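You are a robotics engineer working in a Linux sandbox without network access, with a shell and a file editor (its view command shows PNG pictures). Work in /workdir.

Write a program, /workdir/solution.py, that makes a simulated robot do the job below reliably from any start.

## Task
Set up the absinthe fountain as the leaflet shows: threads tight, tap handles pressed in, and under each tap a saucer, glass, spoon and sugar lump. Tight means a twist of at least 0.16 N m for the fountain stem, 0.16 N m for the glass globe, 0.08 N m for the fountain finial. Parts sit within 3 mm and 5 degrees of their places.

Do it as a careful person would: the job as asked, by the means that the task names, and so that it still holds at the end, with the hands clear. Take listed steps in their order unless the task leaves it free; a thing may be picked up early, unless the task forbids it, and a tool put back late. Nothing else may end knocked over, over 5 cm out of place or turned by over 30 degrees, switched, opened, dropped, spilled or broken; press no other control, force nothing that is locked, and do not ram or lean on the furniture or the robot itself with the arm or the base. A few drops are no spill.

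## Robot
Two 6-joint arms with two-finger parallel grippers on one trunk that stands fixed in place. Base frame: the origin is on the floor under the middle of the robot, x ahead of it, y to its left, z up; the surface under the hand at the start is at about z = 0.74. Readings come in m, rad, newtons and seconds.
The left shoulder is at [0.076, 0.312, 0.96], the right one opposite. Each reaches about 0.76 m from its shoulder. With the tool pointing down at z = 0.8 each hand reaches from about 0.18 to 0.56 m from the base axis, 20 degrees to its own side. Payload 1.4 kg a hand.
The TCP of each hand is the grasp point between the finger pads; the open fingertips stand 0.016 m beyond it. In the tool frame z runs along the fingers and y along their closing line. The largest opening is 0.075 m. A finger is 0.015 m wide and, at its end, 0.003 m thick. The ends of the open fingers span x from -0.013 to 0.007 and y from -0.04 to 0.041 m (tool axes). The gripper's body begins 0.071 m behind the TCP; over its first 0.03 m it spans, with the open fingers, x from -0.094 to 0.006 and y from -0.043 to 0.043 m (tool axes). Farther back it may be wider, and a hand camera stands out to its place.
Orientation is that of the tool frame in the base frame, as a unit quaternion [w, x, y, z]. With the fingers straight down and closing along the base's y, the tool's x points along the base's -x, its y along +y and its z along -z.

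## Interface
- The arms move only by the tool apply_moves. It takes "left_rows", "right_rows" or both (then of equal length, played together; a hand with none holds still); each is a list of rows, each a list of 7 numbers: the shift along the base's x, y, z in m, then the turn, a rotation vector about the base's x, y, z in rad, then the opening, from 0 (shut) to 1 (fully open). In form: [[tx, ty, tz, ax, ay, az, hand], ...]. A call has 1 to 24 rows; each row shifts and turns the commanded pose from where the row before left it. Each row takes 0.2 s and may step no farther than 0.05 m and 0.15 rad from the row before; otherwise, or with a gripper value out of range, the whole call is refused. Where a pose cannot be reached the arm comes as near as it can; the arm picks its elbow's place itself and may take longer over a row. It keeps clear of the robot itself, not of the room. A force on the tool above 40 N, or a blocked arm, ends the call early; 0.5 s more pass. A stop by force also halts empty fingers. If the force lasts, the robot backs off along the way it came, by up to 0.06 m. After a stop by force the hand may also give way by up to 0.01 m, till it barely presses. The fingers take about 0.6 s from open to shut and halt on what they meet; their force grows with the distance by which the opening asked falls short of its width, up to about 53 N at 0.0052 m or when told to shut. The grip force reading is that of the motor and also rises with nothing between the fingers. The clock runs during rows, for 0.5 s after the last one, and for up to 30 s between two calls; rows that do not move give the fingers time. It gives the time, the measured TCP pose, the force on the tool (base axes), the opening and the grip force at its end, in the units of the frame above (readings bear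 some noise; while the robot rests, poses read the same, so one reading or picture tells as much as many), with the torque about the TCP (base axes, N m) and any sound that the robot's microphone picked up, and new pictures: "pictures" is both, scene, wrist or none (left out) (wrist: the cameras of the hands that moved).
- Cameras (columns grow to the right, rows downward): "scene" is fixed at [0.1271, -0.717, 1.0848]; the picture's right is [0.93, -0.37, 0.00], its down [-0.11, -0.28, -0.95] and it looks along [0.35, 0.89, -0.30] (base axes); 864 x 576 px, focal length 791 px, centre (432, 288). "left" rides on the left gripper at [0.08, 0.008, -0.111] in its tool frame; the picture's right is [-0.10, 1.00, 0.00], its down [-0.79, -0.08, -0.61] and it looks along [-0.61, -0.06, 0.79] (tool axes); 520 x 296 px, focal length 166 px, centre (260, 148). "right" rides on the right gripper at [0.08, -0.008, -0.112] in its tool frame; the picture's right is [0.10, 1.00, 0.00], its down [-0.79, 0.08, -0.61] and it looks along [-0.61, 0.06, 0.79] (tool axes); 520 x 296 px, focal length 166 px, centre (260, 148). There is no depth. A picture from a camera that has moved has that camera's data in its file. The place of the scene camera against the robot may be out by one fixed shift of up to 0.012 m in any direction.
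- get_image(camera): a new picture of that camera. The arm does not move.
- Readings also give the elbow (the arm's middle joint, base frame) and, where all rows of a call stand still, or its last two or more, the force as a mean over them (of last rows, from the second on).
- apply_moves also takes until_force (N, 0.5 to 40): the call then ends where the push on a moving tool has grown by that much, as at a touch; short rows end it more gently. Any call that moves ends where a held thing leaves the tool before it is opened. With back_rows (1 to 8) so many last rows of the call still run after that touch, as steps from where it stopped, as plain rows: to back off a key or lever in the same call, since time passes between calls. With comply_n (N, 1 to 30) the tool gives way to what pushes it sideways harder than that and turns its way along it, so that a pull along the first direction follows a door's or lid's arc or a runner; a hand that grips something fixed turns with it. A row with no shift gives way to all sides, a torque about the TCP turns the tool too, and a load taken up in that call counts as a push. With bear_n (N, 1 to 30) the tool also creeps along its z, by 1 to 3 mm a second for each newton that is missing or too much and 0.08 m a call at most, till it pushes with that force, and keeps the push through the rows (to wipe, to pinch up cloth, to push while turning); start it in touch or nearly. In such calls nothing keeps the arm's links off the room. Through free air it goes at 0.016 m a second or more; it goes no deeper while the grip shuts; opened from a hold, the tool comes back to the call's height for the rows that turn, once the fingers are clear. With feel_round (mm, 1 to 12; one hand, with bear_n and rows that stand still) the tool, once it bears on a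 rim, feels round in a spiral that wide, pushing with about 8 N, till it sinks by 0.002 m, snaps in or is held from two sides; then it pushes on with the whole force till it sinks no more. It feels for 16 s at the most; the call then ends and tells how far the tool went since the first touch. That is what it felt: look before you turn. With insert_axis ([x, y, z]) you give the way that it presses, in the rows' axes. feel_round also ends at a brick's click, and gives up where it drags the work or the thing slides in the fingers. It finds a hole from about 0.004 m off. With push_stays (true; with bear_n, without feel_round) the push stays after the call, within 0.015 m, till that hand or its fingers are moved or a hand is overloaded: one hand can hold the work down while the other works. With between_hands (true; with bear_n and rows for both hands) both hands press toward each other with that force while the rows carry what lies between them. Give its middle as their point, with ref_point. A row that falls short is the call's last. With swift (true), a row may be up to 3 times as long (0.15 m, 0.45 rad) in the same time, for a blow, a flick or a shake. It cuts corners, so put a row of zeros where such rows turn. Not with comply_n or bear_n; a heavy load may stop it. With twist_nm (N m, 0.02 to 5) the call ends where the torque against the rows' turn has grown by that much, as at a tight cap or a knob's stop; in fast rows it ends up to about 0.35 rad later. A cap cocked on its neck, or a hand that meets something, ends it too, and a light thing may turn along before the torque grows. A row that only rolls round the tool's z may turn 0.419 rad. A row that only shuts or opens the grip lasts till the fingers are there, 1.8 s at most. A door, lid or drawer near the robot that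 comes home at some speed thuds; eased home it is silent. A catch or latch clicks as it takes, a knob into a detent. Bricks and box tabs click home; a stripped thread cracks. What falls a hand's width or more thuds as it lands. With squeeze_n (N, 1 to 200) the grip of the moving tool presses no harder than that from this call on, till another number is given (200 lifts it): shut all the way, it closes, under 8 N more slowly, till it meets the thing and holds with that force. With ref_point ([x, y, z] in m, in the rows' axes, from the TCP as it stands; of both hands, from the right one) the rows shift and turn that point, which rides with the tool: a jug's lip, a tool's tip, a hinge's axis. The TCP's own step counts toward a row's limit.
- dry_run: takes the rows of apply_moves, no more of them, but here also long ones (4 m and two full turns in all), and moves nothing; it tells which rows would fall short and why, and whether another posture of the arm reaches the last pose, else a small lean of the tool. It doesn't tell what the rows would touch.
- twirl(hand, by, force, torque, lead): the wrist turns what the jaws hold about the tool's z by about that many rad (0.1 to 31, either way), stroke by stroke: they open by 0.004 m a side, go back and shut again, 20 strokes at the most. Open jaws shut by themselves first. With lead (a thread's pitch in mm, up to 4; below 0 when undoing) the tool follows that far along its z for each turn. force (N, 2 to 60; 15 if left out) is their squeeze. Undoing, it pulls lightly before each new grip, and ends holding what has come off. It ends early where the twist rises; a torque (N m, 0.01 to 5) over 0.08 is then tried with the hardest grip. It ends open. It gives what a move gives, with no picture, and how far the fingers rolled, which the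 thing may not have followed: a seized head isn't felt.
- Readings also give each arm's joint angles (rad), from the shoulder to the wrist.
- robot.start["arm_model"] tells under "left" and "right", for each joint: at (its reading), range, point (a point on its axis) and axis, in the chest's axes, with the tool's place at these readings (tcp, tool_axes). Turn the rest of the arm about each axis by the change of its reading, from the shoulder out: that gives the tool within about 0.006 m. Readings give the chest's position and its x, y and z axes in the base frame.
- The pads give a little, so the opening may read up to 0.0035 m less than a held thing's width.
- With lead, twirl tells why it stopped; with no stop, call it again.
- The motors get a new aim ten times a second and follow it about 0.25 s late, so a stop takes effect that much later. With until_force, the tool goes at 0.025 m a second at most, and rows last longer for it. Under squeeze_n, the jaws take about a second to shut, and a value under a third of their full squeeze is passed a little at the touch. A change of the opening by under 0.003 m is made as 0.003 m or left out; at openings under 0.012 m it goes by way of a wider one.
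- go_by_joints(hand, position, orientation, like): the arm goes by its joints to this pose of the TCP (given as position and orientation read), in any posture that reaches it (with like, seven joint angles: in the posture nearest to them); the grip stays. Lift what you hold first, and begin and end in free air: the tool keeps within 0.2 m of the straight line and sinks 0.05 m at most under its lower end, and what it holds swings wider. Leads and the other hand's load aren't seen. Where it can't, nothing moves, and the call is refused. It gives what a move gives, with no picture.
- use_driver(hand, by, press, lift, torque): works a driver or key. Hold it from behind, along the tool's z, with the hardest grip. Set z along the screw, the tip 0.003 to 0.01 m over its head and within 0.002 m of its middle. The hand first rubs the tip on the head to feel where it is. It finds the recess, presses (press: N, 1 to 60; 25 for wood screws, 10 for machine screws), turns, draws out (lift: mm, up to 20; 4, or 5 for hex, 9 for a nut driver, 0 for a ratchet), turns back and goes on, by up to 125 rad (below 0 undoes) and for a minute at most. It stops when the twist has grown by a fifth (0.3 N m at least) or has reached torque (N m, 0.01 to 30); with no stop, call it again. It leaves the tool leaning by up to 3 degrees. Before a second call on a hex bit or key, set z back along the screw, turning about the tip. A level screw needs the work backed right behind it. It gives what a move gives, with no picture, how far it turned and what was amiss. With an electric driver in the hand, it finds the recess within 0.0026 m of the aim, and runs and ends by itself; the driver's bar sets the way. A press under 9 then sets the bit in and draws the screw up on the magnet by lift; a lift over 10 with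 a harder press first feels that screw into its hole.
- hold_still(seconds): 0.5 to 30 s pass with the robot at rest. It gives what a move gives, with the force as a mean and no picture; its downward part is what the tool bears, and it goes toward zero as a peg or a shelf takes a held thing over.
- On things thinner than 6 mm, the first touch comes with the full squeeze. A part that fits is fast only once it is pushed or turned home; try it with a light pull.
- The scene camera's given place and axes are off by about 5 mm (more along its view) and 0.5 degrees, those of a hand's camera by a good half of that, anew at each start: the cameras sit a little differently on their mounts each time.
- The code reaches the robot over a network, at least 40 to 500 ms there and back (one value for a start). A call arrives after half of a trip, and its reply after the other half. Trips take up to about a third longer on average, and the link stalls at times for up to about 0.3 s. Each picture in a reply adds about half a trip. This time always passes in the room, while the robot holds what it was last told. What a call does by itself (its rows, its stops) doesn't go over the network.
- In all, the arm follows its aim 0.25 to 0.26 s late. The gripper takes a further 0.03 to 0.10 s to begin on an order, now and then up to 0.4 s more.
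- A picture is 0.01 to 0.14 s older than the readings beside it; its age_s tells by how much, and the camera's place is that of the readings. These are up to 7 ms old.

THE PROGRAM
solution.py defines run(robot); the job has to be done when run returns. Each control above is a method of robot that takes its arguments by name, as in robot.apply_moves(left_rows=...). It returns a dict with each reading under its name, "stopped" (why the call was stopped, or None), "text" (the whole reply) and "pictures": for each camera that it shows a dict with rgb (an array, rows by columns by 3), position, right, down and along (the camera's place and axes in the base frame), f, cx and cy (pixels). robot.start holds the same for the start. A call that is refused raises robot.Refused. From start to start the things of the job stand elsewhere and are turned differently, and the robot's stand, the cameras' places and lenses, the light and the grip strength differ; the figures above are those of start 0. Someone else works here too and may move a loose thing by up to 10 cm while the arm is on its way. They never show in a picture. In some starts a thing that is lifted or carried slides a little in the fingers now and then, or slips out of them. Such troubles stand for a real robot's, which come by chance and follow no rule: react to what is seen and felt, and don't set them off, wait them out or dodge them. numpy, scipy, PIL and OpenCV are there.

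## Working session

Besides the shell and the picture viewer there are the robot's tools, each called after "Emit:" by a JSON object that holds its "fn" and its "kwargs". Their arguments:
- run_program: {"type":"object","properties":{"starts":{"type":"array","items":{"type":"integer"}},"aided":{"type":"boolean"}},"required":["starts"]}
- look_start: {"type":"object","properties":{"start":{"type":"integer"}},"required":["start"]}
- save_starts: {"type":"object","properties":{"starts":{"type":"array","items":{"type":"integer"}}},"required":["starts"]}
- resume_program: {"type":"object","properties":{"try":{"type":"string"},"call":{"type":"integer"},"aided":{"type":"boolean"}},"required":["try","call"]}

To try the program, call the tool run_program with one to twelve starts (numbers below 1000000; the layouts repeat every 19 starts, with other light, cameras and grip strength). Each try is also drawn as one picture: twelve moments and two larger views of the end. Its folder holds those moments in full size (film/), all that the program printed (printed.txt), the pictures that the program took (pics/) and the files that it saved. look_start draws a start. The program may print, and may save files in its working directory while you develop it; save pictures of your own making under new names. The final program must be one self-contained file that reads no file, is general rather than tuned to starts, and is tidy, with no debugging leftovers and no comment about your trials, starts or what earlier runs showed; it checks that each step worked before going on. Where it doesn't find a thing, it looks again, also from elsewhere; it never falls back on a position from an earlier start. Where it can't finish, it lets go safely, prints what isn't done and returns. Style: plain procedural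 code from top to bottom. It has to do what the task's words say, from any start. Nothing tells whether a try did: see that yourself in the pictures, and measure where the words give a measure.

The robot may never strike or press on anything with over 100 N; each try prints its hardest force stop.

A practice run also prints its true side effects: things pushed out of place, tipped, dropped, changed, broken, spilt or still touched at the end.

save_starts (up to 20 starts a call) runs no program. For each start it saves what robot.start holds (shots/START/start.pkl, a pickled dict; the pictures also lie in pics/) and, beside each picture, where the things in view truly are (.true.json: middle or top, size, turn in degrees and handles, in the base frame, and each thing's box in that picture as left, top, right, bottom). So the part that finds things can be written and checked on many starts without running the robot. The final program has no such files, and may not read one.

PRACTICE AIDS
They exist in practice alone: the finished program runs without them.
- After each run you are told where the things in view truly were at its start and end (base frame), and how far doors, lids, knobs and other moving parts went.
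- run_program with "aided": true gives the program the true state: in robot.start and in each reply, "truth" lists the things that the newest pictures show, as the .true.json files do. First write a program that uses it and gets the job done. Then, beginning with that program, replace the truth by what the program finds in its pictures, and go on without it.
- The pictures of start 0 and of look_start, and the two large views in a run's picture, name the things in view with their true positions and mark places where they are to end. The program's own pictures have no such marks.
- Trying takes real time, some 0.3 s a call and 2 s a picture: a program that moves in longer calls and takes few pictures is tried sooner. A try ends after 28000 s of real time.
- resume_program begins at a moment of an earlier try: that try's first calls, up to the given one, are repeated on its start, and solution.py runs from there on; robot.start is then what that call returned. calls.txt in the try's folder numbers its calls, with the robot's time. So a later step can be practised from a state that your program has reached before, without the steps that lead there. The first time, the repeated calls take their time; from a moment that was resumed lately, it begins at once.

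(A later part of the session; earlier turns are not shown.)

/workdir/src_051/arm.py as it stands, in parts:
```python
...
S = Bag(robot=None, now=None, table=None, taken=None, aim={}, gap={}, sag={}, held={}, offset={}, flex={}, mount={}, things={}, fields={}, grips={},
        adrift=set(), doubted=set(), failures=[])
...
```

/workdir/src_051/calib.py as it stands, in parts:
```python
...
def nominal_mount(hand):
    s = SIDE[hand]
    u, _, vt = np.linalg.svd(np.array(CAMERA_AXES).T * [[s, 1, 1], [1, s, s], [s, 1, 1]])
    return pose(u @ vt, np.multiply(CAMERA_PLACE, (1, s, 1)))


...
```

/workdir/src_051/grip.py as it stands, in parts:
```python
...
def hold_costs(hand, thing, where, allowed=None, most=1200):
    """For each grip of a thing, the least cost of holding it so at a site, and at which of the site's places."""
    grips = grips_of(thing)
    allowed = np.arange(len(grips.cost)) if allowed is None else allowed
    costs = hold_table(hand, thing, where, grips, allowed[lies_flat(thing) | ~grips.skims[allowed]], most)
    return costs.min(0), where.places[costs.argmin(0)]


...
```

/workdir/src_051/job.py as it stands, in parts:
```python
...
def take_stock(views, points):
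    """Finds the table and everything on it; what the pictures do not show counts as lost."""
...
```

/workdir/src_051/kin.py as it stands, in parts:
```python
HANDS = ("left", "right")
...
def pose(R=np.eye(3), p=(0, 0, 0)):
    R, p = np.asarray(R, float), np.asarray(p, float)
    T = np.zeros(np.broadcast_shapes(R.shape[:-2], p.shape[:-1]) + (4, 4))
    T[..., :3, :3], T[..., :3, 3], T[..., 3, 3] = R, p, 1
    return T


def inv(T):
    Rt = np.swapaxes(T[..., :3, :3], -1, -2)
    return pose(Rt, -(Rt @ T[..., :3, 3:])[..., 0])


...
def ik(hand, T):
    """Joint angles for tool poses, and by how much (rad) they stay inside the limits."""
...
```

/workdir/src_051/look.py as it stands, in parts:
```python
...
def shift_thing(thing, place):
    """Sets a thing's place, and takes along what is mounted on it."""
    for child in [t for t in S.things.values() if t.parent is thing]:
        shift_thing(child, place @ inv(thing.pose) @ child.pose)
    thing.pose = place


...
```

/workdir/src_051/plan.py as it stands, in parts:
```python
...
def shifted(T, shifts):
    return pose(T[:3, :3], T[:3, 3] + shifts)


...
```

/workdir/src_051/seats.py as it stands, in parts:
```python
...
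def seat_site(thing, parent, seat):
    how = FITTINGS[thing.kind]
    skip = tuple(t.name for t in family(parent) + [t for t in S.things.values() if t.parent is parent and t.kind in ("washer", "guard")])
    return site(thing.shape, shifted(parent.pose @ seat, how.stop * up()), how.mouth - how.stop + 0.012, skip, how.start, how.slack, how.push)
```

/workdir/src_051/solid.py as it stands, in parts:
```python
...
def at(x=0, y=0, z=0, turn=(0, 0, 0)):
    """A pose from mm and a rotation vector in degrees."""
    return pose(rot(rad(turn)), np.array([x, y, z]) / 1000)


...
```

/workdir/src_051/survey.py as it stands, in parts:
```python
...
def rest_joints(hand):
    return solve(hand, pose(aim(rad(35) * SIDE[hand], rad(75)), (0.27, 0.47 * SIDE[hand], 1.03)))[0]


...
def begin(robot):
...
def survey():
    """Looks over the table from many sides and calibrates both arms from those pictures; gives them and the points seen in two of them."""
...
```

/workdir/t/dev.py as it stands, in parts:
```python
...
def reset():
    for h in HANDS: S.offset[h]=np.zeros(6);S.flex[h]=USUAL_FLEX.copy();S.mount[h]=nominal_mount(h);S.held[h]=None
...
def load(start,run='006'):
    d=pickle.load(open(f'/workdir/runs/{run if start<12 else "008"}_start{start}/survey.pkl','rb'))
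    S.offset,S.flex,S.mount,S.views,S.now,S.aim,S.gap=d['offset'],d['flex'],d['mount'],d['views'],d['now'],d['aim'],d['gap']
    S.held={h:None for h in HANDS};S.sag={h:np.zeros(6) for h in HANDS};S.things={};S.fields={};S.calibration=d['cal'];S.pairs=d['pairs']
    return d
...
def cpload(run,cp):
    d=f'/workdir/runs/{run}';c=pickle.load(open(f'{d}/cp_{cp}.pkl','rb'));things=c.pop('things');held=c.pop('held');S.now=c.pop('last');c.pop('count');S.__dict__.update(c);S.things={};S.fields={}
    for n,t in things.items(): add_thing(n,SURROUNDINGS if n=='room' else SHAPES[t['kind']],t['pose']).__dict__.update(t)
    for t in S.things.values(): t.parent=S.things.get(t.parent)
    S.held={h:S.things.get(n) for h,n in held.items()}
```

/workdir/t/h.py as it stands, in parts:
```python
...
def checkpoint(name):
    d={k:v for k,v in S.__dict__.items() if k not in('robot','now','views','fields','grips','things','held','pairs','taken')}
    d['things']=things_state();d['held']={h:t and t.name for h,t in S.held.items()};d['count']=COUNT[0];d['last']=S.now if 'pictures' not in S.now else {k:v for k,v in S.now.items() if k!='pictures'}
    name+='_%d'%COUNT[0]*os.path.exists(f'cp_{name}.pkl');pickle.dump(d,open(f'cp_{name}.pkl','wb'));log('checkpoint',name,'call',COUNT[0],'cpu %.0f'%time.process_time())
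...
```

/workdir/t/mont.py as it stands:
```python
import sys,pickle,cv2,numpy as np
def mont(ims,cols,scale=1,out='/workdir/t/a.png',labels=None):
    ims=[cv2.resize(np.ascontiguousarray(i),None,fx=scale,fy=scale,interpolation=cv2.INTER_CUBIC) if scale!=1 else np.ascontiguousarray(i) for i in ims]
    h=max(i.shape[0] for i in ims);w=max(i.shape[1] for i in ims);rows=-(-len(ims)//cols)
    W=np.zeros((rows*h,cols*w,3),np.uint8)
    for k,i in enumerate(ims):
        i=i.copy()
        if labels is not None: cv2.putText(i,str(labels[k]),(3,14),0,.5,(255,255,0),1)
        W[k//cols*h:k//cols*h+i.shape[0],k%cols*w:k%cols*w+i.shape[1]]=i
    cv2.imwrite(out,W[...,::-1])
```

View /workdir/runs/051_start96/film.png

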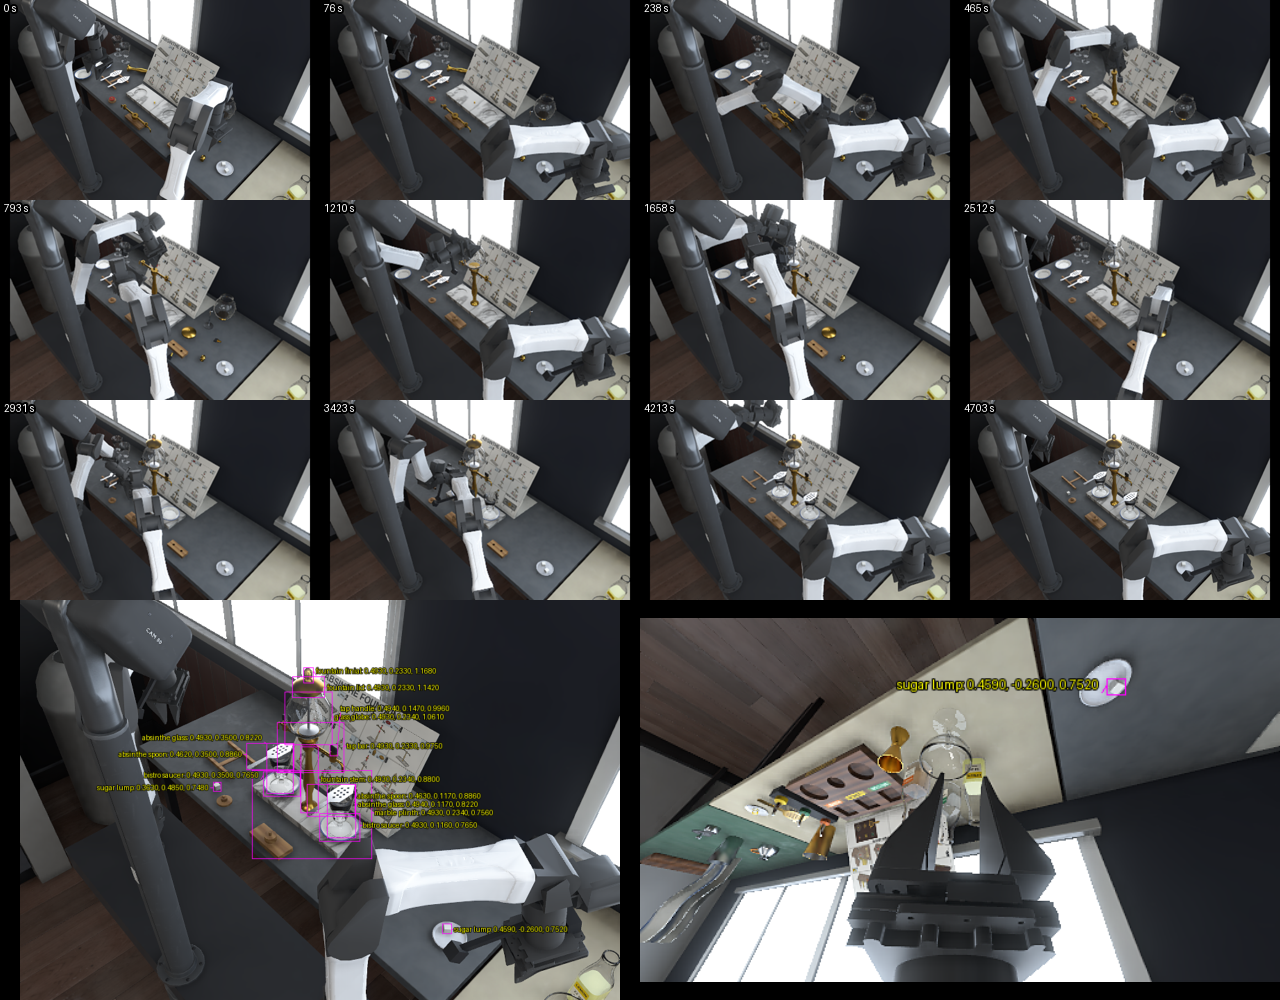

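View /workdir/runs/051_start99/film.png

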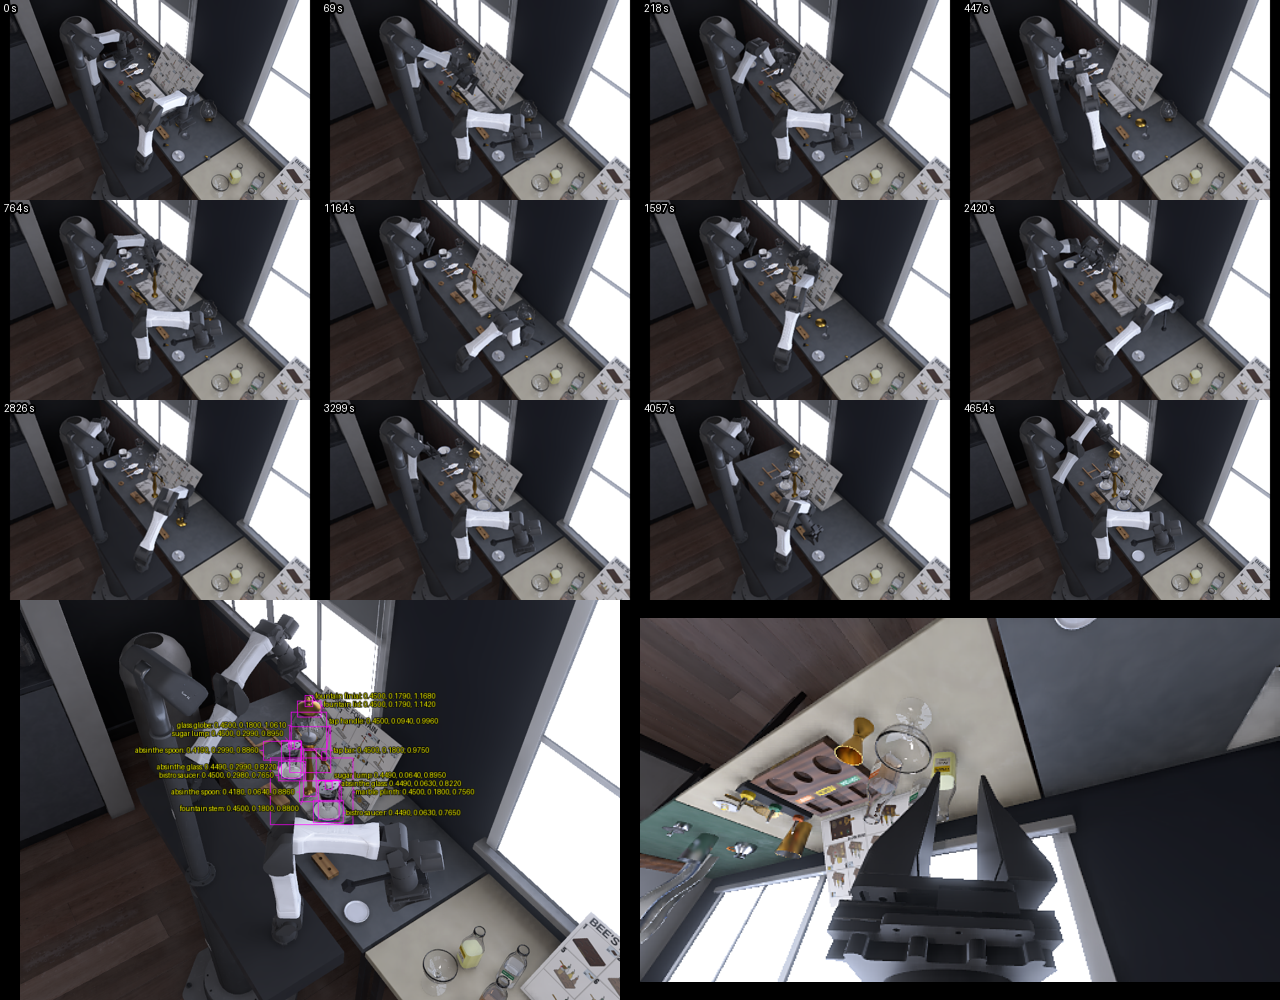

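```bash
cd /workdir; grep -v "# dev" src/plan.py
```

```text
FINGER_LAYERS = [(14.5, -9, 3), (10.5, -12, 4), (6, -16, 5), (0.5, -21, 6.5), (-6, -27, 8.5), (-14, -35, 11),
                 (-24, -44, 14), (-36, -58, 18), (-50, -90, 24), (-62, -94, 24)]
FINGER_BALLS = np.array([(x, thick / 2, z, thick / 2) for z, back, thick in FINGER_LAYERS
                         for x in np.linspace(6 - thick / 2, back + thick / 2, 5 if z > -45 else 7)]) / 1000
PALM_BALLS = np.array([(x, y, -82, 17) for x in (-9, -32, -56, -79) for y in (-32, -11, 11, 32)]
                      + [(-44, 0, z, 35) for z in (-110, -135, -160)] + [(-82, 0, -105, 19)]
                      + [(x, 0, -120, 10) for x in (-4, 10, 24, 38, 52, 66)]) / 1000
ARM_BALLS = [(1, [(0, 0, z, 0.045) for z in (0.08, 0.14, 0.2)] + [(0, 0, UPPER, 0.065)]),
             (2, [(0, 0, FORE_Z, 0.055)] + [(x, 0, FORE_Z, 0.043) for x in (0.05, 0.1, 0.15, 0.2)] + [(FORE_X, 0, FORE_Z, 0.047)]),
             (3, [(0.035, 0, 0.02, 0.044), (WRIST, 0, 0.058, 0.047), (WRIST, 0, 0.005, 0.046)])]
ARM_COUNT = sum(len(balls) for _, balls in ARM_BALLS)
HAND_RADII = np.r_[FINGER_BALLS[:, 3], FINGER_BALLS[:, 3], PALM_BALLS[:, 3], 0.02]
RADII = np.r_[[ball[3] for _, balls in ARM_BALLS for ball in balls], HAND_RADII]
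JOINT_REACH = np.array([0.55, 0.6, 0.45, 0.28, 0.2, 0.13])


def hand_balls(hand, opening):
    """The middles of balls that fill the gripper and its camera, in the tool frame."""
    finger = FINGER_BALLS[:, :3] + np.multiply.outer(opening, EY / 2)[..., None, :]
    body = np.r_[PALM_BALLS[:, :3], [(0.0885, 0.008 * SIDE[hand], -0.1225)]]
    return np.concatenate([finger, finger * (1, -1, 1), np.broadcast_to(body, finger.shape[:-2] + body.shape)], -2)


def arm_balls(hand, q, opening):
    frames = links(hand, q)
    return np.concatenate([carry(frames[k], np.array(b)[:, :3]) for k, b in ARM_BALLS] + [carry(frames[5], hand_balls(hand, opening))], -2)


def other(hand):
    return HANDS[hand == "left"]


def world_pose(thing):
    return thing.pose if thing.hand is None else tool(thing.hand) @ thing.in_hand


def room_for(points, radii, skip=(), cap=0.03):
    """Least distance from each row of balls to the things in the room."""
    flat, sizes = points.reshape(-1, 3), np.broadcast_to(radii, points.shape[:-1]).ravel()
    least = np.full(len(flat), cap)
    low, high = flat.T - sizes - cap, flat.T + sizes + cap
    lowest, highest = low.min(1), high.max(1)
    for name, thing in S.things.items():
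        if name in skip or thing.absent:
            continue
        place = world_pose(thing) if S.held.get(thing.hand) is thing else thing.pose
        corners = carry(place, thing.shape.corners)
        a, b = corners.min(0), corners.max(0)
        if (a < highest).all() and (b > lowest).all():
            near = np.nonzero((low[2] < b[2]) & (high[1] > a[1]) & (low[1] < b[1]) & (high[0] > a[0]) & (low[0] < b[0]) & (high[2] > a[2]))[0]
            local = (flat[near] - place[:3, 3]) @ place[:3, :3]
            least[near] = np.minimum(least[near], pieces_distance(thing.shape.pieces, local) - sizes[near])
    return least.reshape(points.shape[:-1]).min(-1)


def room_between(points, radii, others):
    """Least distance from each row of balls to the balls of the other arm."""
    flat = points.reshape(-1, 3)
    least = np.full(len(flat), np.inf)
    near = np.nonzero(((flat > others.min(0) - 0.15) & (flat < others.max(0) + 0.15)).all(1))[0]
    for some in np.array_split(near, len(near) // 8000 + 1):
        square = (flat[some] ** 2).sum(1) + (others ** 2).sum(1)[:, None] - 2 * others @ flat[some].T
        least[some] = (np.sqrt(np.maximum(square, 0)) - RADII[:, None]).min(0)
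    return (least.reshape(points.shape[:-1]) - radii).min(-1)


def trunk_room(hand, points):
    """Least distance from each row of an arm's balls to the robot's trunk and its own shoulder."""
    x, y, z = np.moveaxis(points[:, ARM_COUNT - 3:], -1, 0)
    low = ramp(z, 0.93, 0.9)
    trunk = 0.09 + 0.055 * low + (0.035 - 0.02 * low) * ramp(np.abs(y), 0.2, 0.12) * ramp(z, 1.25, 1.15)
    body = np.minimum(np.hypot(x - 0.06, y - 0.3 * SIDE[hand]) - 0.05, x - trunk)
    elbow = np.maximum(points[:, 3, 0] - 0.145, np.abs(points[:, 3, 1]) - 0.09)
    return np.minimum((body - RADII[ARM_COUNT - 3:]).min(1), elbow)


def clearance(hand, q, opening=None, skip=(), load="skin", partner=True):
    """Room left round an arm and what it holds, for each row of true joint angles."""
    q, held = np.atleast_2d(q), S.held[hand]
    points = arm_balls(hand, q, max(S.gap[hand], gap(hand)) if opening is None else opening)
    skip = tuple(skip) + ((held.name,) if held else ())
    result = np.minimum(room_for(points, RADII, skip), trunk_room(hand, points))
    cargo = carry(fk(hand, q) @ held.in_hand, getattr(held.shape, load)) if held and load else None
    if cargo is not None:
        result = np.minimum(result, np.minimum(room_for(cargo, 0.0, skip), cargo[..., 0].min(1) - 0.14))
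    if partner:
        others = arm_balls(other(hand), joints(other(hand)), gap(other(hand)))
        result = np.minimum(result, room_between(points, RADII, others))
        if cargo is not None:
            result = np.minimum(result, room_between(cargo[:, ::2], 0.002, others))
    return result


def within_limits(q):
    return np.minimum(q - Q_LOW, Q_HIGH - q).min(-1) - 0.03


def laden_room(hand, q, form, places, lag=MAX_LAG):
    """The room that is left when a load makes the arm sag: an arm too far off its command counts as blocked."""
    told = told_joints(hand, q, weight_torque(hand, q, form, places))
    return np.minimum(within_limits(told), 12 * (lag - norm(fk(hand, told)[..., :3, 3] - fk(hand, q)[..., :3, 3], axis=-1)))


def solve(hand, T, lag=MAX_LAG):
    """True joint angles for true tool poses, with the room that the limits leave (below 0: out of reach)."""
    q, inside = ik(hand, T)
    stretch = np.where(inside < np.minimum(q - Q_LOW, Q_HIGH - q).min(-1), inside, 1.0)
    room = np.minimum(within_limits(q - S.offset[hand]), np.minimum(stretch, q[..., 2] - LEAST_BEND))
    held = S.held[hand]
    return q, np.minimum(room, laden_room(hand, q, held.shape, T @ held.in_hand, lag)) if held else room


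def between(a, b, step=0.012):
    return np.linspace(a, b, int(np.abs(b - a) @ JOINT_REACH / step) + 2)


def detours(hand, nodes, start, goal, count=40):
    """Joint angles to try on a way round: some near the nodes of a search, some with the arm drawn in or up."""
    T = fk(hand, nodes[np.int32(len(nodes) * np.sqrt(rng.uniform(size=count)))])
    reach, sway, lift, back = rng.choice([0.0, 0.4, 1.0, 2.0], (4, count, 1))
    shifts = (0.012 + 0.025 * reach) * rng.normal(size=(count, 3)) + 0.035 * lift * EZ - 0.035 * back * T[:, :3, 2]
    near = pose(rot(0.13 * sway * rng.normal(size=(count, 3))) @ T[:, :3, :3], T[:, :3, 3] + shifts)
    q = start + np.clip(rng.uniform(-0.3, 1.3, (count, 1)), 0, 1) * (goal - start)
    q[:, 1:5] += rng.uniform(0.6, 1.1, (count, 1)) * (rng.uniform((-0.6, 0.7, 0.2, 1.1), (-0.1, 1.9, 1.4, 2.0), (count, 4)) - q[:, 1:5])
    q, room = solve(hand, np.concatenate([near, fk(hand, q + 0.15 * sway * rng.normal(size=q.shape))]))
    return rng.permutation(q[room > 0])


def route(hand, goal, margin, skip, care):
    """A path of joint angles from where the arm is to the goal that keeps clear of everything known, or None.

    Two trees of clear moves are grown from its ends till they meet. Near an end that is tight, and with less care, less than the margin will do.
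    """
    ends = np.array([joints(hand), goal])
    tips, tight = fk(hand, ends)[:, :3, 3], np.minimum(clearance(hand, ends, skip=skip, load="sparse") - 0.002, margin * care)

    def clear(q):
        away = norm(fk(hand, q)[:, None, :3, 3] - tips, axis=-1) + 0.05 * np.abs(q[:, None] - ends).max(-1)
        return clearance(hand, q, skip=skip, load="sparse") >= np.minimum((tight + 0.13 * care * away).min(1), margin * (1 + care) / 2)

    def farthest(pairs, step):
        lines = [between(a, b, step) for a, b in pairs]
        fine = np.split(clear(np.concatenate(lines)), np.cumsum([len(line) for line in lines])[:-1])
        return [line[max(np.argmin(np.r_[good, False]) - 1, 0)] for line, good in zip(lines, fine)]

    def free(a, b):
        return all((farthest([(a, b)], step)[0] == b).all() for step in (0.08, 0.012))

    def grow(tree, targets):
        nearest = [min(tree, key=lambda path: np.abs(path[-1] - q) @ JOINT_REACH) for q in targets]
        paths = [path + [q] for path, q in zip(nearest, farthest([(path[-1], q) for path, q in zip(nearest, targets)], 0.013 + margin * care / 2))]
        tree += [path for path in paths if np.abs(path[-1] - path[-2]) @ JOINT_REACH > 0.02]
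        return paths

    if free(*ends):
        return ends[1:]
    trees, grazes, least = [[[end]] for end in ends], 0, min(tight.min() - 0.002, clearance(hand, ends, skip=skip).min() - 0.003, 0.003)
    for turn in range(int(12 / care)):
        targets = detours(hand, np.array([path[-1] for path in trees[turn % 2]]), *ends)[:24]
        targets = targets[clear(targets)][:6] if len(targets) else targets
        grown = grow(trees[turn % 2], targets) if len(targets) else []
        met = [a + b[-2::-1] for a, b in zip(grown, grown and grow(trees[1 - turn % 2], [a[-1] for a in grown])) if (a[-1] == b[-1]).all()]
        for path in sorted(met, key=lambda path: (np.abs(np.diff(path, axis=0)) @ JOINT_REACH).sum()):
            path = path[::-1] if turn % 2 else path
            for k in range(len(path) - 2, 0, -1):
                if free(path[k - 1], path[k + 1]):
                    del path[k]
            if clearance(hand, np.concatenate([between(a, b, 0.006) for a, b in zip(path, path[1:])]), skip=skip).min() > least:
                return np.array(path[1:])
            grazes += 1
            if grazes > 4:
                return None
    return None


def plan_route(hand, goal, margin, skip=()):
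    paths = (route(hand, goal, margin, skip, care) for care in (1, 0.5, 0.25, 0.15))
    return next((path for path in paths if path is not None), None)


def go(hand, path, speed=1.0):
    find_aim(hand)
    S.sag[hand] = np.zeros(6)
    stopped = follow(hand, path, speed)
    if hand in S.adrift and not stopped:
        find_aim(hand)
        S.adrift.remove(hand)
        stopped = follow(hand, path[-1], 0.5)
    if stopped and norm(tool(hand)[:3, 3] - fk(hand, path[-1])[:3, 3]) > 0.02:
        raise Trouble(f"the {hand} arm was held up: {stopped}")


def travel(hand, goal, speed=1.0, margin=0.02, skip=()):
    """Moves by a clear route to true joint angles."""
    find_aim(hand)
    path = plan_route(hand, goal, margin, skip)
    if path is None:
        raise Trouble(f"no clear way for the {hand} arm")
    go(hand, path, speed)


def shifted(T, shifts):
    return pose(T[:3, :3], T[:3, 3] + shifts)


def way_out(hand, T, opening, loaded=False, skip=()):
    """The best short straight way by which the tool gets clear from a tight place, or what it holds gets to where it can rise.

    It gives the shifts along that way and a cost, or None.
    """
    back = -T[:3, 2]
    ways = [unit(back + k * up()) * length for k in (0, 0.5, 1.5, 50) for length in (0.03, 0.055)]
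    ways += [unit(back + k * T[:3, 0]) * 0.04 for k in (-0.7, 0.7)]
    if loaded:
        ways = ways[2:8] + [length * (axis_turn(2, a) @ unit((1, 0, rise))) for a in np.arange(18) * np.pi / 9
                            for rise, length in ((0.08, 0.07), (0.15, 0.13), (0.4, 0.1), (1, 0.06))]
    shifts = np.array(ways)[:, None] * np.array([0.06, 0.15, 0.3, 0.45, 0.6, 0.8, 1])[:, None] + loaded * 0.002 * up()
    first = clearance(hand, solve(hand, T)[0], opening, skip, partner=False)[0]
    q, reach = solve(hand, shifted(T, shifts), np.linspace(MAX_LIFT_LAG, MAX_LAG, 7))
    for some in np.split(np.arange(len(ways)), [6] if loaded else []):
        some = some[reach[some].min(1) > 0]
        some = some[clearance(hand, q[some, -1], opening, skip, partner=False) > 0.006] if len(some) else some
        if len(some) and loaded:
            cargo = carry(shifted(T, shifts[some, -1:] + np.outer((0.02, 0.04, 0.07), up())) @ S.held[hand].in_hand, S.held[hand].shape.skin[::2])
            some = some[room_for(cargo, 0.0, (*skip, S.held[hand].name)).min(1) > 0.004]
        if len(some):
            room = clearance(hand, q[some].reshape(-1, 6), opening, skip, partner=False).reshape(len(some), -1)
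            cost = 60 * (0.02 - np.minimum(room[:, -1], 0.02)) + 100 * (0.008 - np.minimum(room, 0.008)).mean(1) + 3 * norm(shifts[some, -1], axis=1)
            cost[room.min(1) < min(first - 0.001, 0.002)] = np.inf
            if cost.min() < (1.0 if loaded and some[0] < 6 else np.inf):
                return Bag(shifts=shifts[some[cost.argmin()]], cost=cost.min())
    return None


def add_thing(name, form, place):
    S.things[name] = Bag(name=name, kind=name.rstrip(" 12"), shape=form, pose=place, hand=None, in_hand=None, grip=None, since=0.0,
                         parent=None, seat=None, lost=False, absent=False, done=False, fast=False, sought=False, amiss=False, misses=0, faults=0,
                         turned=0.0, home=None, onward=[], off=np.zeros(3), lead=np.zeros(3))
    return S.things[name]


def hand_mask(view):
    """Where the hand hides the room in its own camera's picture."""
    mask = np.zeros(view.rgb.shape[:2], np.uint8)
    pixels, depth = project(view, carry(view.tool, hand_balls(view.hand, view.gap)[:-7]))
    for (u, v), d, r in zip(pixels, depth, HAND_RADII):
        cv2.circle(mask, (int(u), int(v)), int((r + 0.002) / d * view.f * 1.1), 1, -1)
    return mask
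```

```bash
cd /workdir; cat runs/051_start96/pics/$(ls runs/051_start96/pics | grep json | sort -n | tail -1) | tr -d ' \n' | cut -c1-600; echo; cat > /tmp/p1.py <<'E'
exec(open('/workdir/t/dev.py').read())
reset()
run,n=sys.argv[1],int(sys.argv[2])
fs=sorted(glob.glob(f'/workdir/runs/{run}/pics/*.json'),key=lambda f:int(os.path.basename(f).split('_')[0]))[-n:]
for f in fs:
    j=json.load(open(f));h=os.path.basename(f)[:-5].split('_')[1]
    g=lambda *k:next(np.array(j[x]) for x in k if x in j)
    C=pose(np.stack([g('right'),g('down'),g('along','looks_along','forward')],1),g('position'));T=C@inv(nominal_mount(h));q,r=ik(h,T)
    print(os.path.basename(f)[:-5],(T[:3,3]*1000).round(),'z',T[:3,2].round(1),'q',q.round(2),'%.2f'%r)
E
python3 /tmp/p1.py 051_start96 42; python3 /tmp/p1.py 051_start99 8; tail -22 runs/051_start99/calls.txt | tr '\n' ';'; grep -v "# dev" src/survey.py | grep -n "def park" -A22
```

```text
{"position":[0.2227,0.5239,0.8109],"right":[0.2714,0.9585,0.0868],"down":[0.1055,-0.1194,0.9873],"along":[0.9567,-0.2588,-0.1335],"f":165.6,"cx":260.0,"cy":148.0,"age_s":0.044}

2664_left [334. 597. 811.] z [-0.1 -0.1 -1. ] q [-0.85  0.97  1.11  1.2   1.56  0.19] 0.33
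2667_left [335. 599. 891.] z [-0.1 -0.1 -1. ] q [-0.85  0.87  0.95  1.42  1.55  0.16] 0.12
2670_left [332. 596. 797.] z [-0.  -0.1 -1. ] q [-0.85  0.92  1.24  1.07  1.55  0.17] 0.46
2674_left [331. 596. 765.] z [-0.1 -0.1 -1. ] q [-0.85  0.99  1.26  1.    1.56  0.19] 0.53
2678_left [330. 593. 791.] z [-0.1 -0.1 -1. ] q [-0.85  0.93  1.25  1.07  1.56  0.21] 0.47
2681_left [382. 474. 789.] z [-0.1 -0.  -1. ] q [-0.46  0.82  1.48  0.96  1.57 -0.28] 0.57
2686_left [361. 468. 793.] z [-0.1 -0.1 -1. ] q [-0.48  0.73  1.61  0.91  1.56 -0.31] 0.63
2689_left [345. 466. 874.] z [ 0.7  0.1 -0.7] q [-0.64 -0.1   2.52 -0.    1.26 -0.37] 0.54
2692_left [378. 475. 790.] z [ 0.7  0.1 -0.7] q [-0.59  0.32  2.53 -0.46  1.31 -0.31] 0.52
2695_left [377. 475. 757.] z [ 0.7  0.2 -0.7] q [-0.58  0.47  2.55 -0.62  1.33 -0.31] 0.51
2704_left [381. 475. 792.] z [ 0.7  0.2 -0.7] q [-0.58  0.32  2.53 -0.47  1.31 -0.31] 0.52
2709_left [520. -85. 790.] z [ 0.7  0.1 -0.7] q [0.82 1.19 0.85 0.58 2.21 0.77] 0.61
2718_left [512. -86. 797.] z [ 0.7  0.1 -0.7] q [0.83 1.13 0.93 0.54 2.21 0.76] 0.69
2724_right [541. -69. 867.] z [ 0.3  0.1 -1. ] q [0.43 1.16 0.48 1.24 1.59 0.27] 0.24
2730_right [516. -87. 835.] z [-0.   0.4 -0.9] q [ 0.38  0.92  1.06  1.01  1.15 -1.25] 0.53
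2734_right [521. -99. 835.] z [ 0.2 -0.1 -1. ] q [0.37 0.84 1.21 0.93 1.72 1.59] 0.47
2737_right [440. -84. 837.] z [ 0.9  0.1 -0.4] q [ 0.68  0.42  2.43 -0.77  2.09  0.34] 0.62
2740_right [560. -78. 854.] z [-0.   0.5 -0.8] q [ 0.33  1.02  0.83  1.09  1.04 -1.54] 0.45
2743_right [562. -49. 852.] z [ 0.2  0.1 -1. ] q [ 0.54  1.2   0.48  1.21  1.58 -1.21] 0.24
2747_right [573. -67. 809.] z [ 0.5  0.3 -0.8] q [ 0.46  0.88  1.34  0.3   1.54 -0.55] 1.10
2753_right [519. -84. 839.] z [ 0.4  0.2 -0.9] q [0.42 0.71 1.48 0.44 1.54 0.12] 1.09
2756_right [531. -27. 840.] z [ 0.1  0.1 -1. ] q [ 0.6   1.06  0.8   1.17  1.55 -1.86] 0.20
2760_right [472. -40. 838.] z [ 0.7 -0.3 -0.7] q [0.74 0.64 1.71 0.38 2.34 1.44] 0.62
2763_right [ 536. -152.  831.] z [-0.1  0.9 -0.5] q [ 0.05  1.1   0.94  1.15  0.52 -1.32] 0.39
2768_left [497. -86. 887.] z [ 0.3 -0.4 -0.8] q [ 0.71  1.    0.77  0.82  1.49 -0.12] 0.53
2771_left [ 516. -110.  794.] z [ 0.3 -0.4 -0.8] q [ 0.72  1.28  0.59  0.72  1.49 -0.12] 0.35
2777_left [ 514. -112.  759.] z [ 0.3 -0.4 -0.9] q [ 0.73  1.33  0.62  0.65  1.51 -0.12] 0.38
2787_left [ 515. -111.  792.] z [ 0.3 -0.4 -0.9] q [ 0.73  1.3   0.56  0.74  1.51 -0.11] 0.32
2792_left [502. 661. 796.] z [ 0.4  0.3 -0.9] q [-0.68  1.01  1.11  0.48  1.55 -0.1 ] 0.87
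2798_left [497. 660. 785.] z [ 0.4  0.3 -0.9] q [-0.69  1.02  1.12  0.47  1.56 -0.09] 0.88
2801_left [485. 647. 884.] z [ 0.3  0.3 -0.9] q [-0.68  0.95  0.84  0.92  1.56 -0.08] 0.60
2804_left [500. 660. 796.] z [ 0.3  0.3 -0.9] q [-0.68  1.11  0.89  0.7   1.56 -0.09] 0.65
2810_left [499. 660. 760.] z [ 0.3  0.3 -0.9] q [-0.68  1.17  0.9   0.64  1.57 -0.07] 0.66
2816_left [500. 660. 799.] z [ 0.3  0.3 -0.9] q [-0.68  1.11  0.87  0.72  1.57 -0.08] 0.63
2819_left [400. 413. 793.] z [ 0.4  0.  -0.9] q [-0.34  0.38  2.2   0.15  1.47 -0.25] 0.86
2825_left [390. 411. 816.] z [ 0.4  0.  -0.9] q [-0.34  0.28  2.22  0.22  1.48 -0.24] 0.84
2829_left [357. 409. 867.] z [ 0.7  0.1 -0.7] q [-0.44 -0.16  2.62 -0.08  1.33 -0.28] 0.44
2832_left [355. 408. 798.] z [ 0.7  0.1 -0.7] q [-0.43  0.14  2.76 -0.54  1.36 -0.26] 0.30
2836_left [393. 413. 756.] z [ 0.7  0.1 -0.7] q [-0.38  0.46  2.61 -0.69  1.4  -0.22] 0.45
2840_left [378. 411. 811.] z [ 0.7  0.1 -0.7] q [-0.39  0.15  2.63 -0.41  1.39 -0.23] 0.42
2843_left [355. 486. 791.] z [ 0.7 -0.1 -0.7] q [-0.77  0.34  2.43 -0.15  0.93 -0.83] 0.63
2849_left [354. 489. 788.] z [ 0.7 -0.1 -0.7] q [-0.77  0.35  2.42 -0.15  0.96 -0.82] 0.63
2304_left [370. 198. 920.] z [ 0.4 -0.6 -0.6] q [ 0.14 -0.27  2.52  0.2   0.98 -1.35] 0.53
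2307_left [357.  -3. 867.] z [ 0.9  0.2 -0.4] q [1.12 0.47 2.02 0.2  2.71 1.23] 0.40
2310_left [386. 102. 918.] z [ 0.9 -0.2 -0.5] q [ 0.59 -0.09  2.73 -0.54  1.93  1.68] 0.33
2313_left [416. 121. 937.] z [ 0.8 -0.5 -0.1] q [ 0.52  0.1   2.81 -1.21  1.51 -0.76] 0.25
2317_left [397.  10. 879.] z [ 1.   0.2 -0.2] q [ 1.08  0.62  2.02 -0.42  2.79 -0.19] 0.32
2321_left [351. 143. 974.] z [ 0.6 -0.6 -0.5] q [ 0.35 -0.42  2.48  0.12  1.2  -0.35] 0.58
2324_left [429.  14. 896.] z [ 1.  -0.1 -0.2] q [ 0.98  0.58  2.24 -0.97  2.42 -0.85] 0.57
2329_left [584. 168. 984.] z [ 0.1 -1.  -0.1] q [-0.05  1.17  0.4   1.47  0.13 -1.44] 0.07
2228 4557.5 s apply_moves;2229 4557.9 s get_image;2230 4569.9 s apply_moves;2231 4574.4 s apply_moves;2232 4575.5 s apply_moves;2233 4576.0 s get_image;2234 4588.0 s apply_moves;2235 4591.9 s apply_moves;2236 4593.0 s apply_moves;2237 4593.4 s get_image;2238 4606.1 s apply_moves;2239 4607.2 s apply_moves;2240 4607.6 s get_image;2241 4628.1 s apply_moves;2242 4632.4 s apply_moves;2243 4636.9 s apply_moves;2244 4638.0 s apply_moves;2245 4638.4 s get_image;2246 4643.9 s apply_moves;2247 4646.6 s apply_moves;2248 4648.6 s apply_moves;2249 4653.6 s apply_moves;19:def park(hand):
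20-    """Takes an arm to its place of rest, after the other one if that is in its way."""
21-    for each in (hand, other(hand), hand):
22-        if np.abs(joints(each) - rest_joints(each)).max() > 0.1 and (each == hand or not S.held[each]):
23-            find_aim(each)
24-            path = plan_route(each, rest_joints(each), 0.02)
25-            if path is None:
26-                continue
27-            go(each, path)
28-        if each == hand:
29-            return
30-    raise Trouble(f"no clear way for the {hand} arm")
31-
32-
33-def begin(robot):
34-    S.robot, S.now, S.things, S.fields, S.adrift = robot, robot.start, {}, {}, set()
35-    for hand in HANDS:
36-        S.offset[hand], S.flex[hand], S.mount[hand] = np.zeros(6), USUAL_FLEX.copy(), nominal_mount(hand)
37-        S.held[hand], S.sag[hand], S.gap[hand], S.aim[hand] = None, np.zeros(6), gap(hand), fk(hand, read_joints(hand))
38-    add_thing("table", shape(block((150, -1500, 0), (1500, 1500, 1000 * TABLE_Z), GREY)), np.eye(4))
39-    add_thing("unknown", shape(block((200, -1500, 700), (1500, 1500, 885), GREY), block((560, -1500, 700), (1500, 1500, 1020), GREY)), np.eye(4))
40-
41-
```

```bash
cd /workdir; python3 /tmp/p1.py 051_start96 135 | head -93 | cut -c1-80 | awk '{ $1=$1; print }' | sed 's/\[ /[/g' | awk 'NR>22' | cut -d' ' -f1-8 | paste - - ; ls -d runs/*_start77 runs/*_start58 runs/*_start39; grep "=====" runs/049_start77/log.txt | tail -6 | cut -c1-130
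```

```text
2337_right [347. 48. 799.] z [0.1 0. -1.	2340_right [324. 34. 900.] z [0.1 0.3 -0.9]
2343_right [328. 50. 807.] z [0.1 0.3 -0.9]	2349_right [327. 54. 772.] z [0.1 0.3 -0.9]
2360_right [325. 50. 803.] z [0.1 0.3 -0.9]	2363_right [617. -262. 805.] z [0.3 0.1 -0.9]
2369_right [615. -262. 793.] z [0.3 0.1 -0.9]	2372_right [602. -267. 866.] z [0.3 0.1 -0.9]
2376_right [603. -268. 892.] z [0.4 0.1 -0.9]	2379_right [619. -263. 828.] z [0.4 0.1 -0.9]
2383_right [618. -261. 767.] z [0.4 0.1 -0.9]	2387_right [617. -260. 792.] z [0.3 0.1 -0.9]
2390_right [568. -129. 802.] z [0.3 0.2 -0.9]	2396_right [578. -119. 807.] z [0.3 0.2 -0.9]
2399_right [539. -158. 899.] z [0.5 0.4 -0.7]	2402_right [561. -138. 816.] z [0.6 0.4 -0.7]
2405_right [563. -135. 772.] z [0.6 0.4 -0.7]	2411_right [564. -134. 803.] z [0.6 0.4 -0.7]
2414_right [660. -44. 807.] z [0.7 0.1 -0.7]	2420_right [656. -45. 810.] z [0.7 0.1 -0.7]
2423_right [613. -51. 894.] z [0.7 0.1 -0.7]	2426_right [646. -44. 820.] z [0.8 0.1 -0.6]
2429_right [656. -47. 777.] z [0.8 0.1 -0.6]	2438_right [655. -48. 815.] z [0.8 0.1 -0.6]
2441_right [450. -7. 804.] z [0.4 0.7 -0.7]	2446_right [449. -7. 805.] z [0.4 0.7 -0.7]
2449_right [436. -34. 896.] z [0.2 0.2 -1.	2452_right [442. -23. 800.] z [0.2 0.2 -1.
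2457_right [454. 3. 769.] z [0.2 0.2 -1.	2461_right [451. -1. 797.] z [0.1 0.2 -1.
2464_right [402. 29. 797.] z [0.2 0.2 -1.	2470_right [397. 24. 820.] z [0.2 0.2 -1.
2475_left [412. 17. 794.] z [-0.1 0.1 -1.	2479_left [410. 14. 761.] z [-0.1 0.1 -1.
2484_left [410. 17. 790.] z [-0.1 0.1 -1.	2490_left [394. 416. 792.] z [-0.1 -0.1 -1.
2497_left [396. 416. 810.] z [-0.1 -0.1 -1.	2500_left [357. 451. 879.] z [0.6 -0.5 -0.7]
2503_left [386. 430. 799.] z [0.6 -0.5 -0.7]	2509_left [393. 423. 757.] z [0.6 -0.5 -0.7]
2516_left [394. 423. 788.] z [0.6 -0.5 -0.7]	2520_left [572. 693. 788.] z [0.2 0.7 -0.7]
2530_left [568. 683. 793.] z [0.2 0.7 -0.6]	2533_left [563. 647. 876.] z [0.2 0.7 -0.7]
2536_left [571. 682. 799.] z [0.2 0.7 -0.7]	2539_left [569. 694. 758.] z [0.2 0.7 -0.7]
2546_left [570. 690. 788.] z [0.2 0.7 -0.7]	2549_left [504. 776. 780.] z [0.3 0.7 -0.7]
2558_left [496. 767. 784.] z [0.3 0.6 -0.7]	2561_left [488. 742. 877.] z [0.4 0.7 -0.7]
2564_left [506. 772. 801.] z [0.4 0.7 -0.7]	2567_left [507. 782. 758.] z [0.3 0.7 -0.7]
2578_left [505. 783. 796.] z [0.4 0.7 -0.7]	2583_left [450. -89. 793.] z [0.6 -0.5 -0.7]
2590_left [448. -87. 785.] z [0.6 -0.5 -0.7]	2593_left [433. -74. 883.] z [0.3 -0.3 -0.9]
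2596_left [449. -89. 794.] z [0.3 -0.3 -0.9]	2600_left [450. -87. 761.] z [0.4 -0.3 -0.9]
2604_left [450. -84. 785.] z [0.3 -0.3 -0.9]	2610_left [362. 497. 790.] z [0.4 -0. -0.9]
2615_left [365. 495. 797.] z [0.4 -0. -0.9]	2618_left [368. 494. 893.] z [-0.1 -0. -1.
2621_left [366. 494. 794.] z [-0.1 -0. -1.	2623_left [364. 494. 763.] z [-0.1 -0. -1.
2629_left [363. 494. 792.] z [-0.1 -0. -1.	2634_left [396. 26. 794.] z [-0.1 -0. -1.
2642_left [375. 35. 790.] z [-0.1 0. -1.	2645_left [398. 23. 796.] z [-0.1 0. -1.
2649_left [397. 28. 762.] z [-0.1 0.1 -1.	2653_left [396. 30. 786.] z [-0.1 0.1 -1.
2658_left [334. 595. 793.] z [-0.1 -0.1 -1.	
runs/043_start39
runs/044_start39
runs/047_start58
runs/049_start77
 2407 ===== glass 1 left c1.1 at [ 0.   0.  85.4] w63/75 p17/17 to [483.7  99.8 754. ] final
 2527 ===== glass 2 left c1.7 at [ 0.   0.  97.7] w64/74 p11/12 to [493.8 335.9 754. ] final
 2656 ===== spoon 1 left c1.1 at [-57.   0.   1.] w11/33 p42/42 to [488.1 103.1 878.8] final
 2756 ===== spoon 2 left c1.1 at [-55.7   0.    1. ] w11/33 p60/60 to [494.2 337.9 878.1] final
 2862 ===== sugar 1 right c3.6 at [ 0.   0.  11.9] w16/28 p39/37 to [485.1 100.3 883.8] final
 2967 ===== sugar 2 left c5.3 at [ 0.   0.  11.7] w16/28 p38/37 to [494.3 331.8 885.9] final
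```

```bash
cd /workdir; python3 /tmp/p1.py 051_start96 150 | head -37 | cut -c1-90 | sed 's/  */ /g; s/\[ /[/g'; cat > /tmp/p2.py <<'E'
exec(open('/workdir/t/dev.py').read())
def log(*a): pass
cpload('049_start77','spoon2');J={h:rest_joints(h) for h in HANDS};joints=lambda h:J[h]
P=S.things['plinth'];print(P.pose[:3,3],P.pose[:3,0],S.things['leaflet'].pose[:3,3])
t=S.things['sugar 1']
for d in ((0,0),(0.004,0.012),(0.012,0.012)):
    cpload('049_start77','spoon2');P=S.things['plinth'];t=S.things['sugar 1'];shift_thing(P,shifted(P.pose,np.r_[d,0]))
    for rep in range(2):
        S.grips={};goal=seat_site(t,S.things['spoon 1'],at(z=2))
        C={h:hold_costs(h,t,goal)[0] for h in HANDS};print(d,{h:(int(np.isfinite(c).sum()),round(float(c.min()),1)) for h,c in C.items()},len(C['left']))
E
python3 /tmp/p2.py
```

```text
2170_left [408. 525. 877.] z [0.6 -0. -0.8] q [-0.69 0.29 1.99 0.32 1.11 -0.66] 1.06
2173_left [441. 527. 791.] z [0.6 -0. -0.8] q [-0.64 0.57 2. 0.01 1.14 -0.62] 1.05
2179_left [439. 526. 758.] z [0.6 -0. -0.8] q [-0.63 0.65 2.02 -0.09 1.17 -0.61] 1.03
2185_left [440. 526. 792.] z [0.6 -0. -0.8] q [-0.63 0.55 2.02 -0.02 1.17 -0.6 ] 1.03
2191_right [511. 44. 966.] z [0.4 0.8 -0.4] q [0.46 0.55 1.64 -0.17 0.97 0.39] 0.9
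2192_left [437. 118. 905.] z [0.6 -0. -0.8] q [0.53 0.23 1.97 0.33 1.88 0.38] 1.09
2197_right [511. 44. 965.] z [0.4 0.8 -0.4] q [0.46 0.56 1.64 -0.17 0.97 0.39] 0.9
2198_left [435. 119. 899.] z [0.6 -0. -0.8] q [0.53 0.23 2. 0.3 1.88 0.4 ] 1.06
2207_right [515. 74. 970.] z [0.1 1. -0.2] q [0.44 0.77 1.36 -0.14 0.59 0.24] 0.5
2210_right [494. 64. 973.] z [-0.3 0.9 -0.4] q [0.46 0.9 0.84 1.05 0.42 -1.79] 0.2
2211_left [436. 118. 895.] z [0.6 -0. -0.8] q [0.53 0.24 2. 0.29 1.88 0.39] 1.06
2220_left [423. 116. 921.] z [0.6 -0. -0.8] q [0.57 0.16 1.99 0.37 1.92 0.43] 1.07
2222_right [494. 64. 974.] z [-0.3 0.9 -0.4] q [0.46 0.9 0.84 1.05 0.42 -1.79] 0.2
2225_left [432. 103. 937.] z [0.6 -0.5 -0.6] q [0.46 0.01 2.29 -0.13 1.4 -0.46] 0.76
2228_left [432. 117. 948.] z [0.5 0.4 -0.8] q [0.63 0.33 1.64 1. 2.25 1.94] 0.12
2231_left [442. 131. 925.] z [1. 0.1 -0.2] q [0.67 0.14 2.5 -0.72 2.33 0.36] 0.55
2237_left [413. 606. 882.] z [0.6 -0. -0.8] q [-0.82 0.52 1.61 0.56 1.09 -0.81] 0.98
2240_left [442. 607. 792.] z [0.6 -0. -0.8] q [-0.78 0.74 1.64 0.29 1.1 -0.77] 1.07
2243_left [441. 606. 759.] z [0.6 -0. -0.8] q [-0.77 0.81 1.67 0.2 1.13 -0.75] 1.09
2254_left [440. 605. 793.] z [0.6 -0. -0.8] q [-0.77 0.73 1.67 0.27 1.14 -0.74] 1.10
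2261_right [372. 246. 925.] z [0.2 0.7 -0.7] q [1.07 0.85 1.05 0.48 1.41 -1.26] 0.8
2262_left [435. 351. 903.] z [0.6 -0. -0.8] q [-0.16 0.08 2.14 0.29 1.47 -0.17] 0.91
2273_right [372. 246. 925.] z [0.2 0.7 -0.7] q [1.07 0.85 1.05 0.48 1.41 -1.26] 0.8
2274_left [432. 350. 899.] z [0.6 0. -0.8] q [-0.15 0.07 2.16 0.28 1.49 -0.17] 0.89
2284_right [369. 210. 974.] z [0.1 0.8 -0.6] q [0.97 0.64 1.26 0.36 1.2 -0.8 ] 1.0
2287_right [337. 194. 1015.] z [0.6 0.4 -0.6] q [1.12 0.57 1.16 0.6 1.98 0.84] 0.92
2288_left [433. 350. 896.] z [0.6 0. -0.8] q [-0.15 0.09 2.16 0.28 1.48 -0.17] 0.90
2298_left [434. 350. 948.] z [0.6 -0. -0.8] q [-0.16 0.01 2.03 0.47 1.47 -0.16] 1.03
2300_right [337. 195. 1016.] z [0.6 0.4 -0.6] q [1.12 0.57 1.16 0.61 1.98 0.84] 0.92
2303_left [437. 365. 934.] z [0.7 0. -0.7] q [-0.27 -0.05 2.24 0.15 1.4 0.26] 0.81
2307_left [559. 392. 936.] z [0.4 -0.3 -0.9] q [-0.26 0.8 0.89 1.13 1.14 -0.85] 0.40
2310_left [451. 345. 965.] z [1. 0.3 -0. ] q [-0.1 0.01 2.83 -1.23 1.78 0.74] 0.22
2314_right [441. -296. 896.] z [0.1 0.1 -1. ] q [0.09 0.41 1.65 0.98 1.5 -1.21] 
2317_right [444. -292. 801.] z [0.1 0.1 -1. ] q [0.1 0.56 1.83 0.63 1.5 -1.21] 
2320_right [441. -291. 767.] z [0.1 0.1 -1. ] q [0.1 0.64 1.86 0.55 1.5 -1.23] 
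2327_right [440. -290. 799.] z [0.1 0.1 -1. ] q [0.1 0.56 1.84 0.65 1.5 -1.24] 
2331_right [329. 59. 802.] z [0.1 0.1 -1. ] q [0.85 0.77 1.47 0.79 1.62 1.25] 0.75
[0.489 0.218 0.734] [-0.043 -0.999  0.   ] [0.574 0.215 0.735]
(0, 0) {'left': (110, 1.2), 'right': (206, 1.1)} 3600
(0, 0) {'left': (88, 1.5), 'right': (271, 1.0)} 3600
(0.004, 0.012) {'left': (97, 1.3), 'right': (222, 1.0)} 3600
(0.004, 0.012) {'left': (102, 1.3), 'right': (216, 1.0)} 3600
(0.012, 0.012) {'left': (85, 1.2), 'right': (228, 1.1)} 3600
(0.012, 0.012) {'left': (118, 1.2), 'right': (241, 1.1)} 3600
```

```bash
cd /workdir; cat t/x25.py; cat > t/x30.py <<'E'
def run(robot):
    begin(robot)
    take_stock(*survey())
    checkpoint("stock")
E
sed -n 1,200p t/h.py | grep -n "def \|^run\|_run" | head -20
```

```text
def main(robot):
    whole(Counted(robot))
    checkpoint('end')
5:def log(*a): print('%5.0f'%S.now['clock'],*a,file=LOGF,flush=True)
7:    def __init__(s,r): s.r=r;s.start=r.start;s.Refused=r.Refused
8:    def __getattr__(s,n):
9:        def f(**k):
16:def load_state(point):
21:def restore(robot,point=None):
32:def things_state():
34:def checkpoint(name):
39:def shot(v,items,X,r,label='',skip=()):
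46:def note(what,thing,r,views):
53:def dpose(A,B):
55:def felt(hand):
57:def told(m):
61:def watch():
64:def run(robot):
68:def truth_now():
70:def tr(*names):
74:def relocate(thing):
79:def remember(out):
83:def true_of(thing):
```

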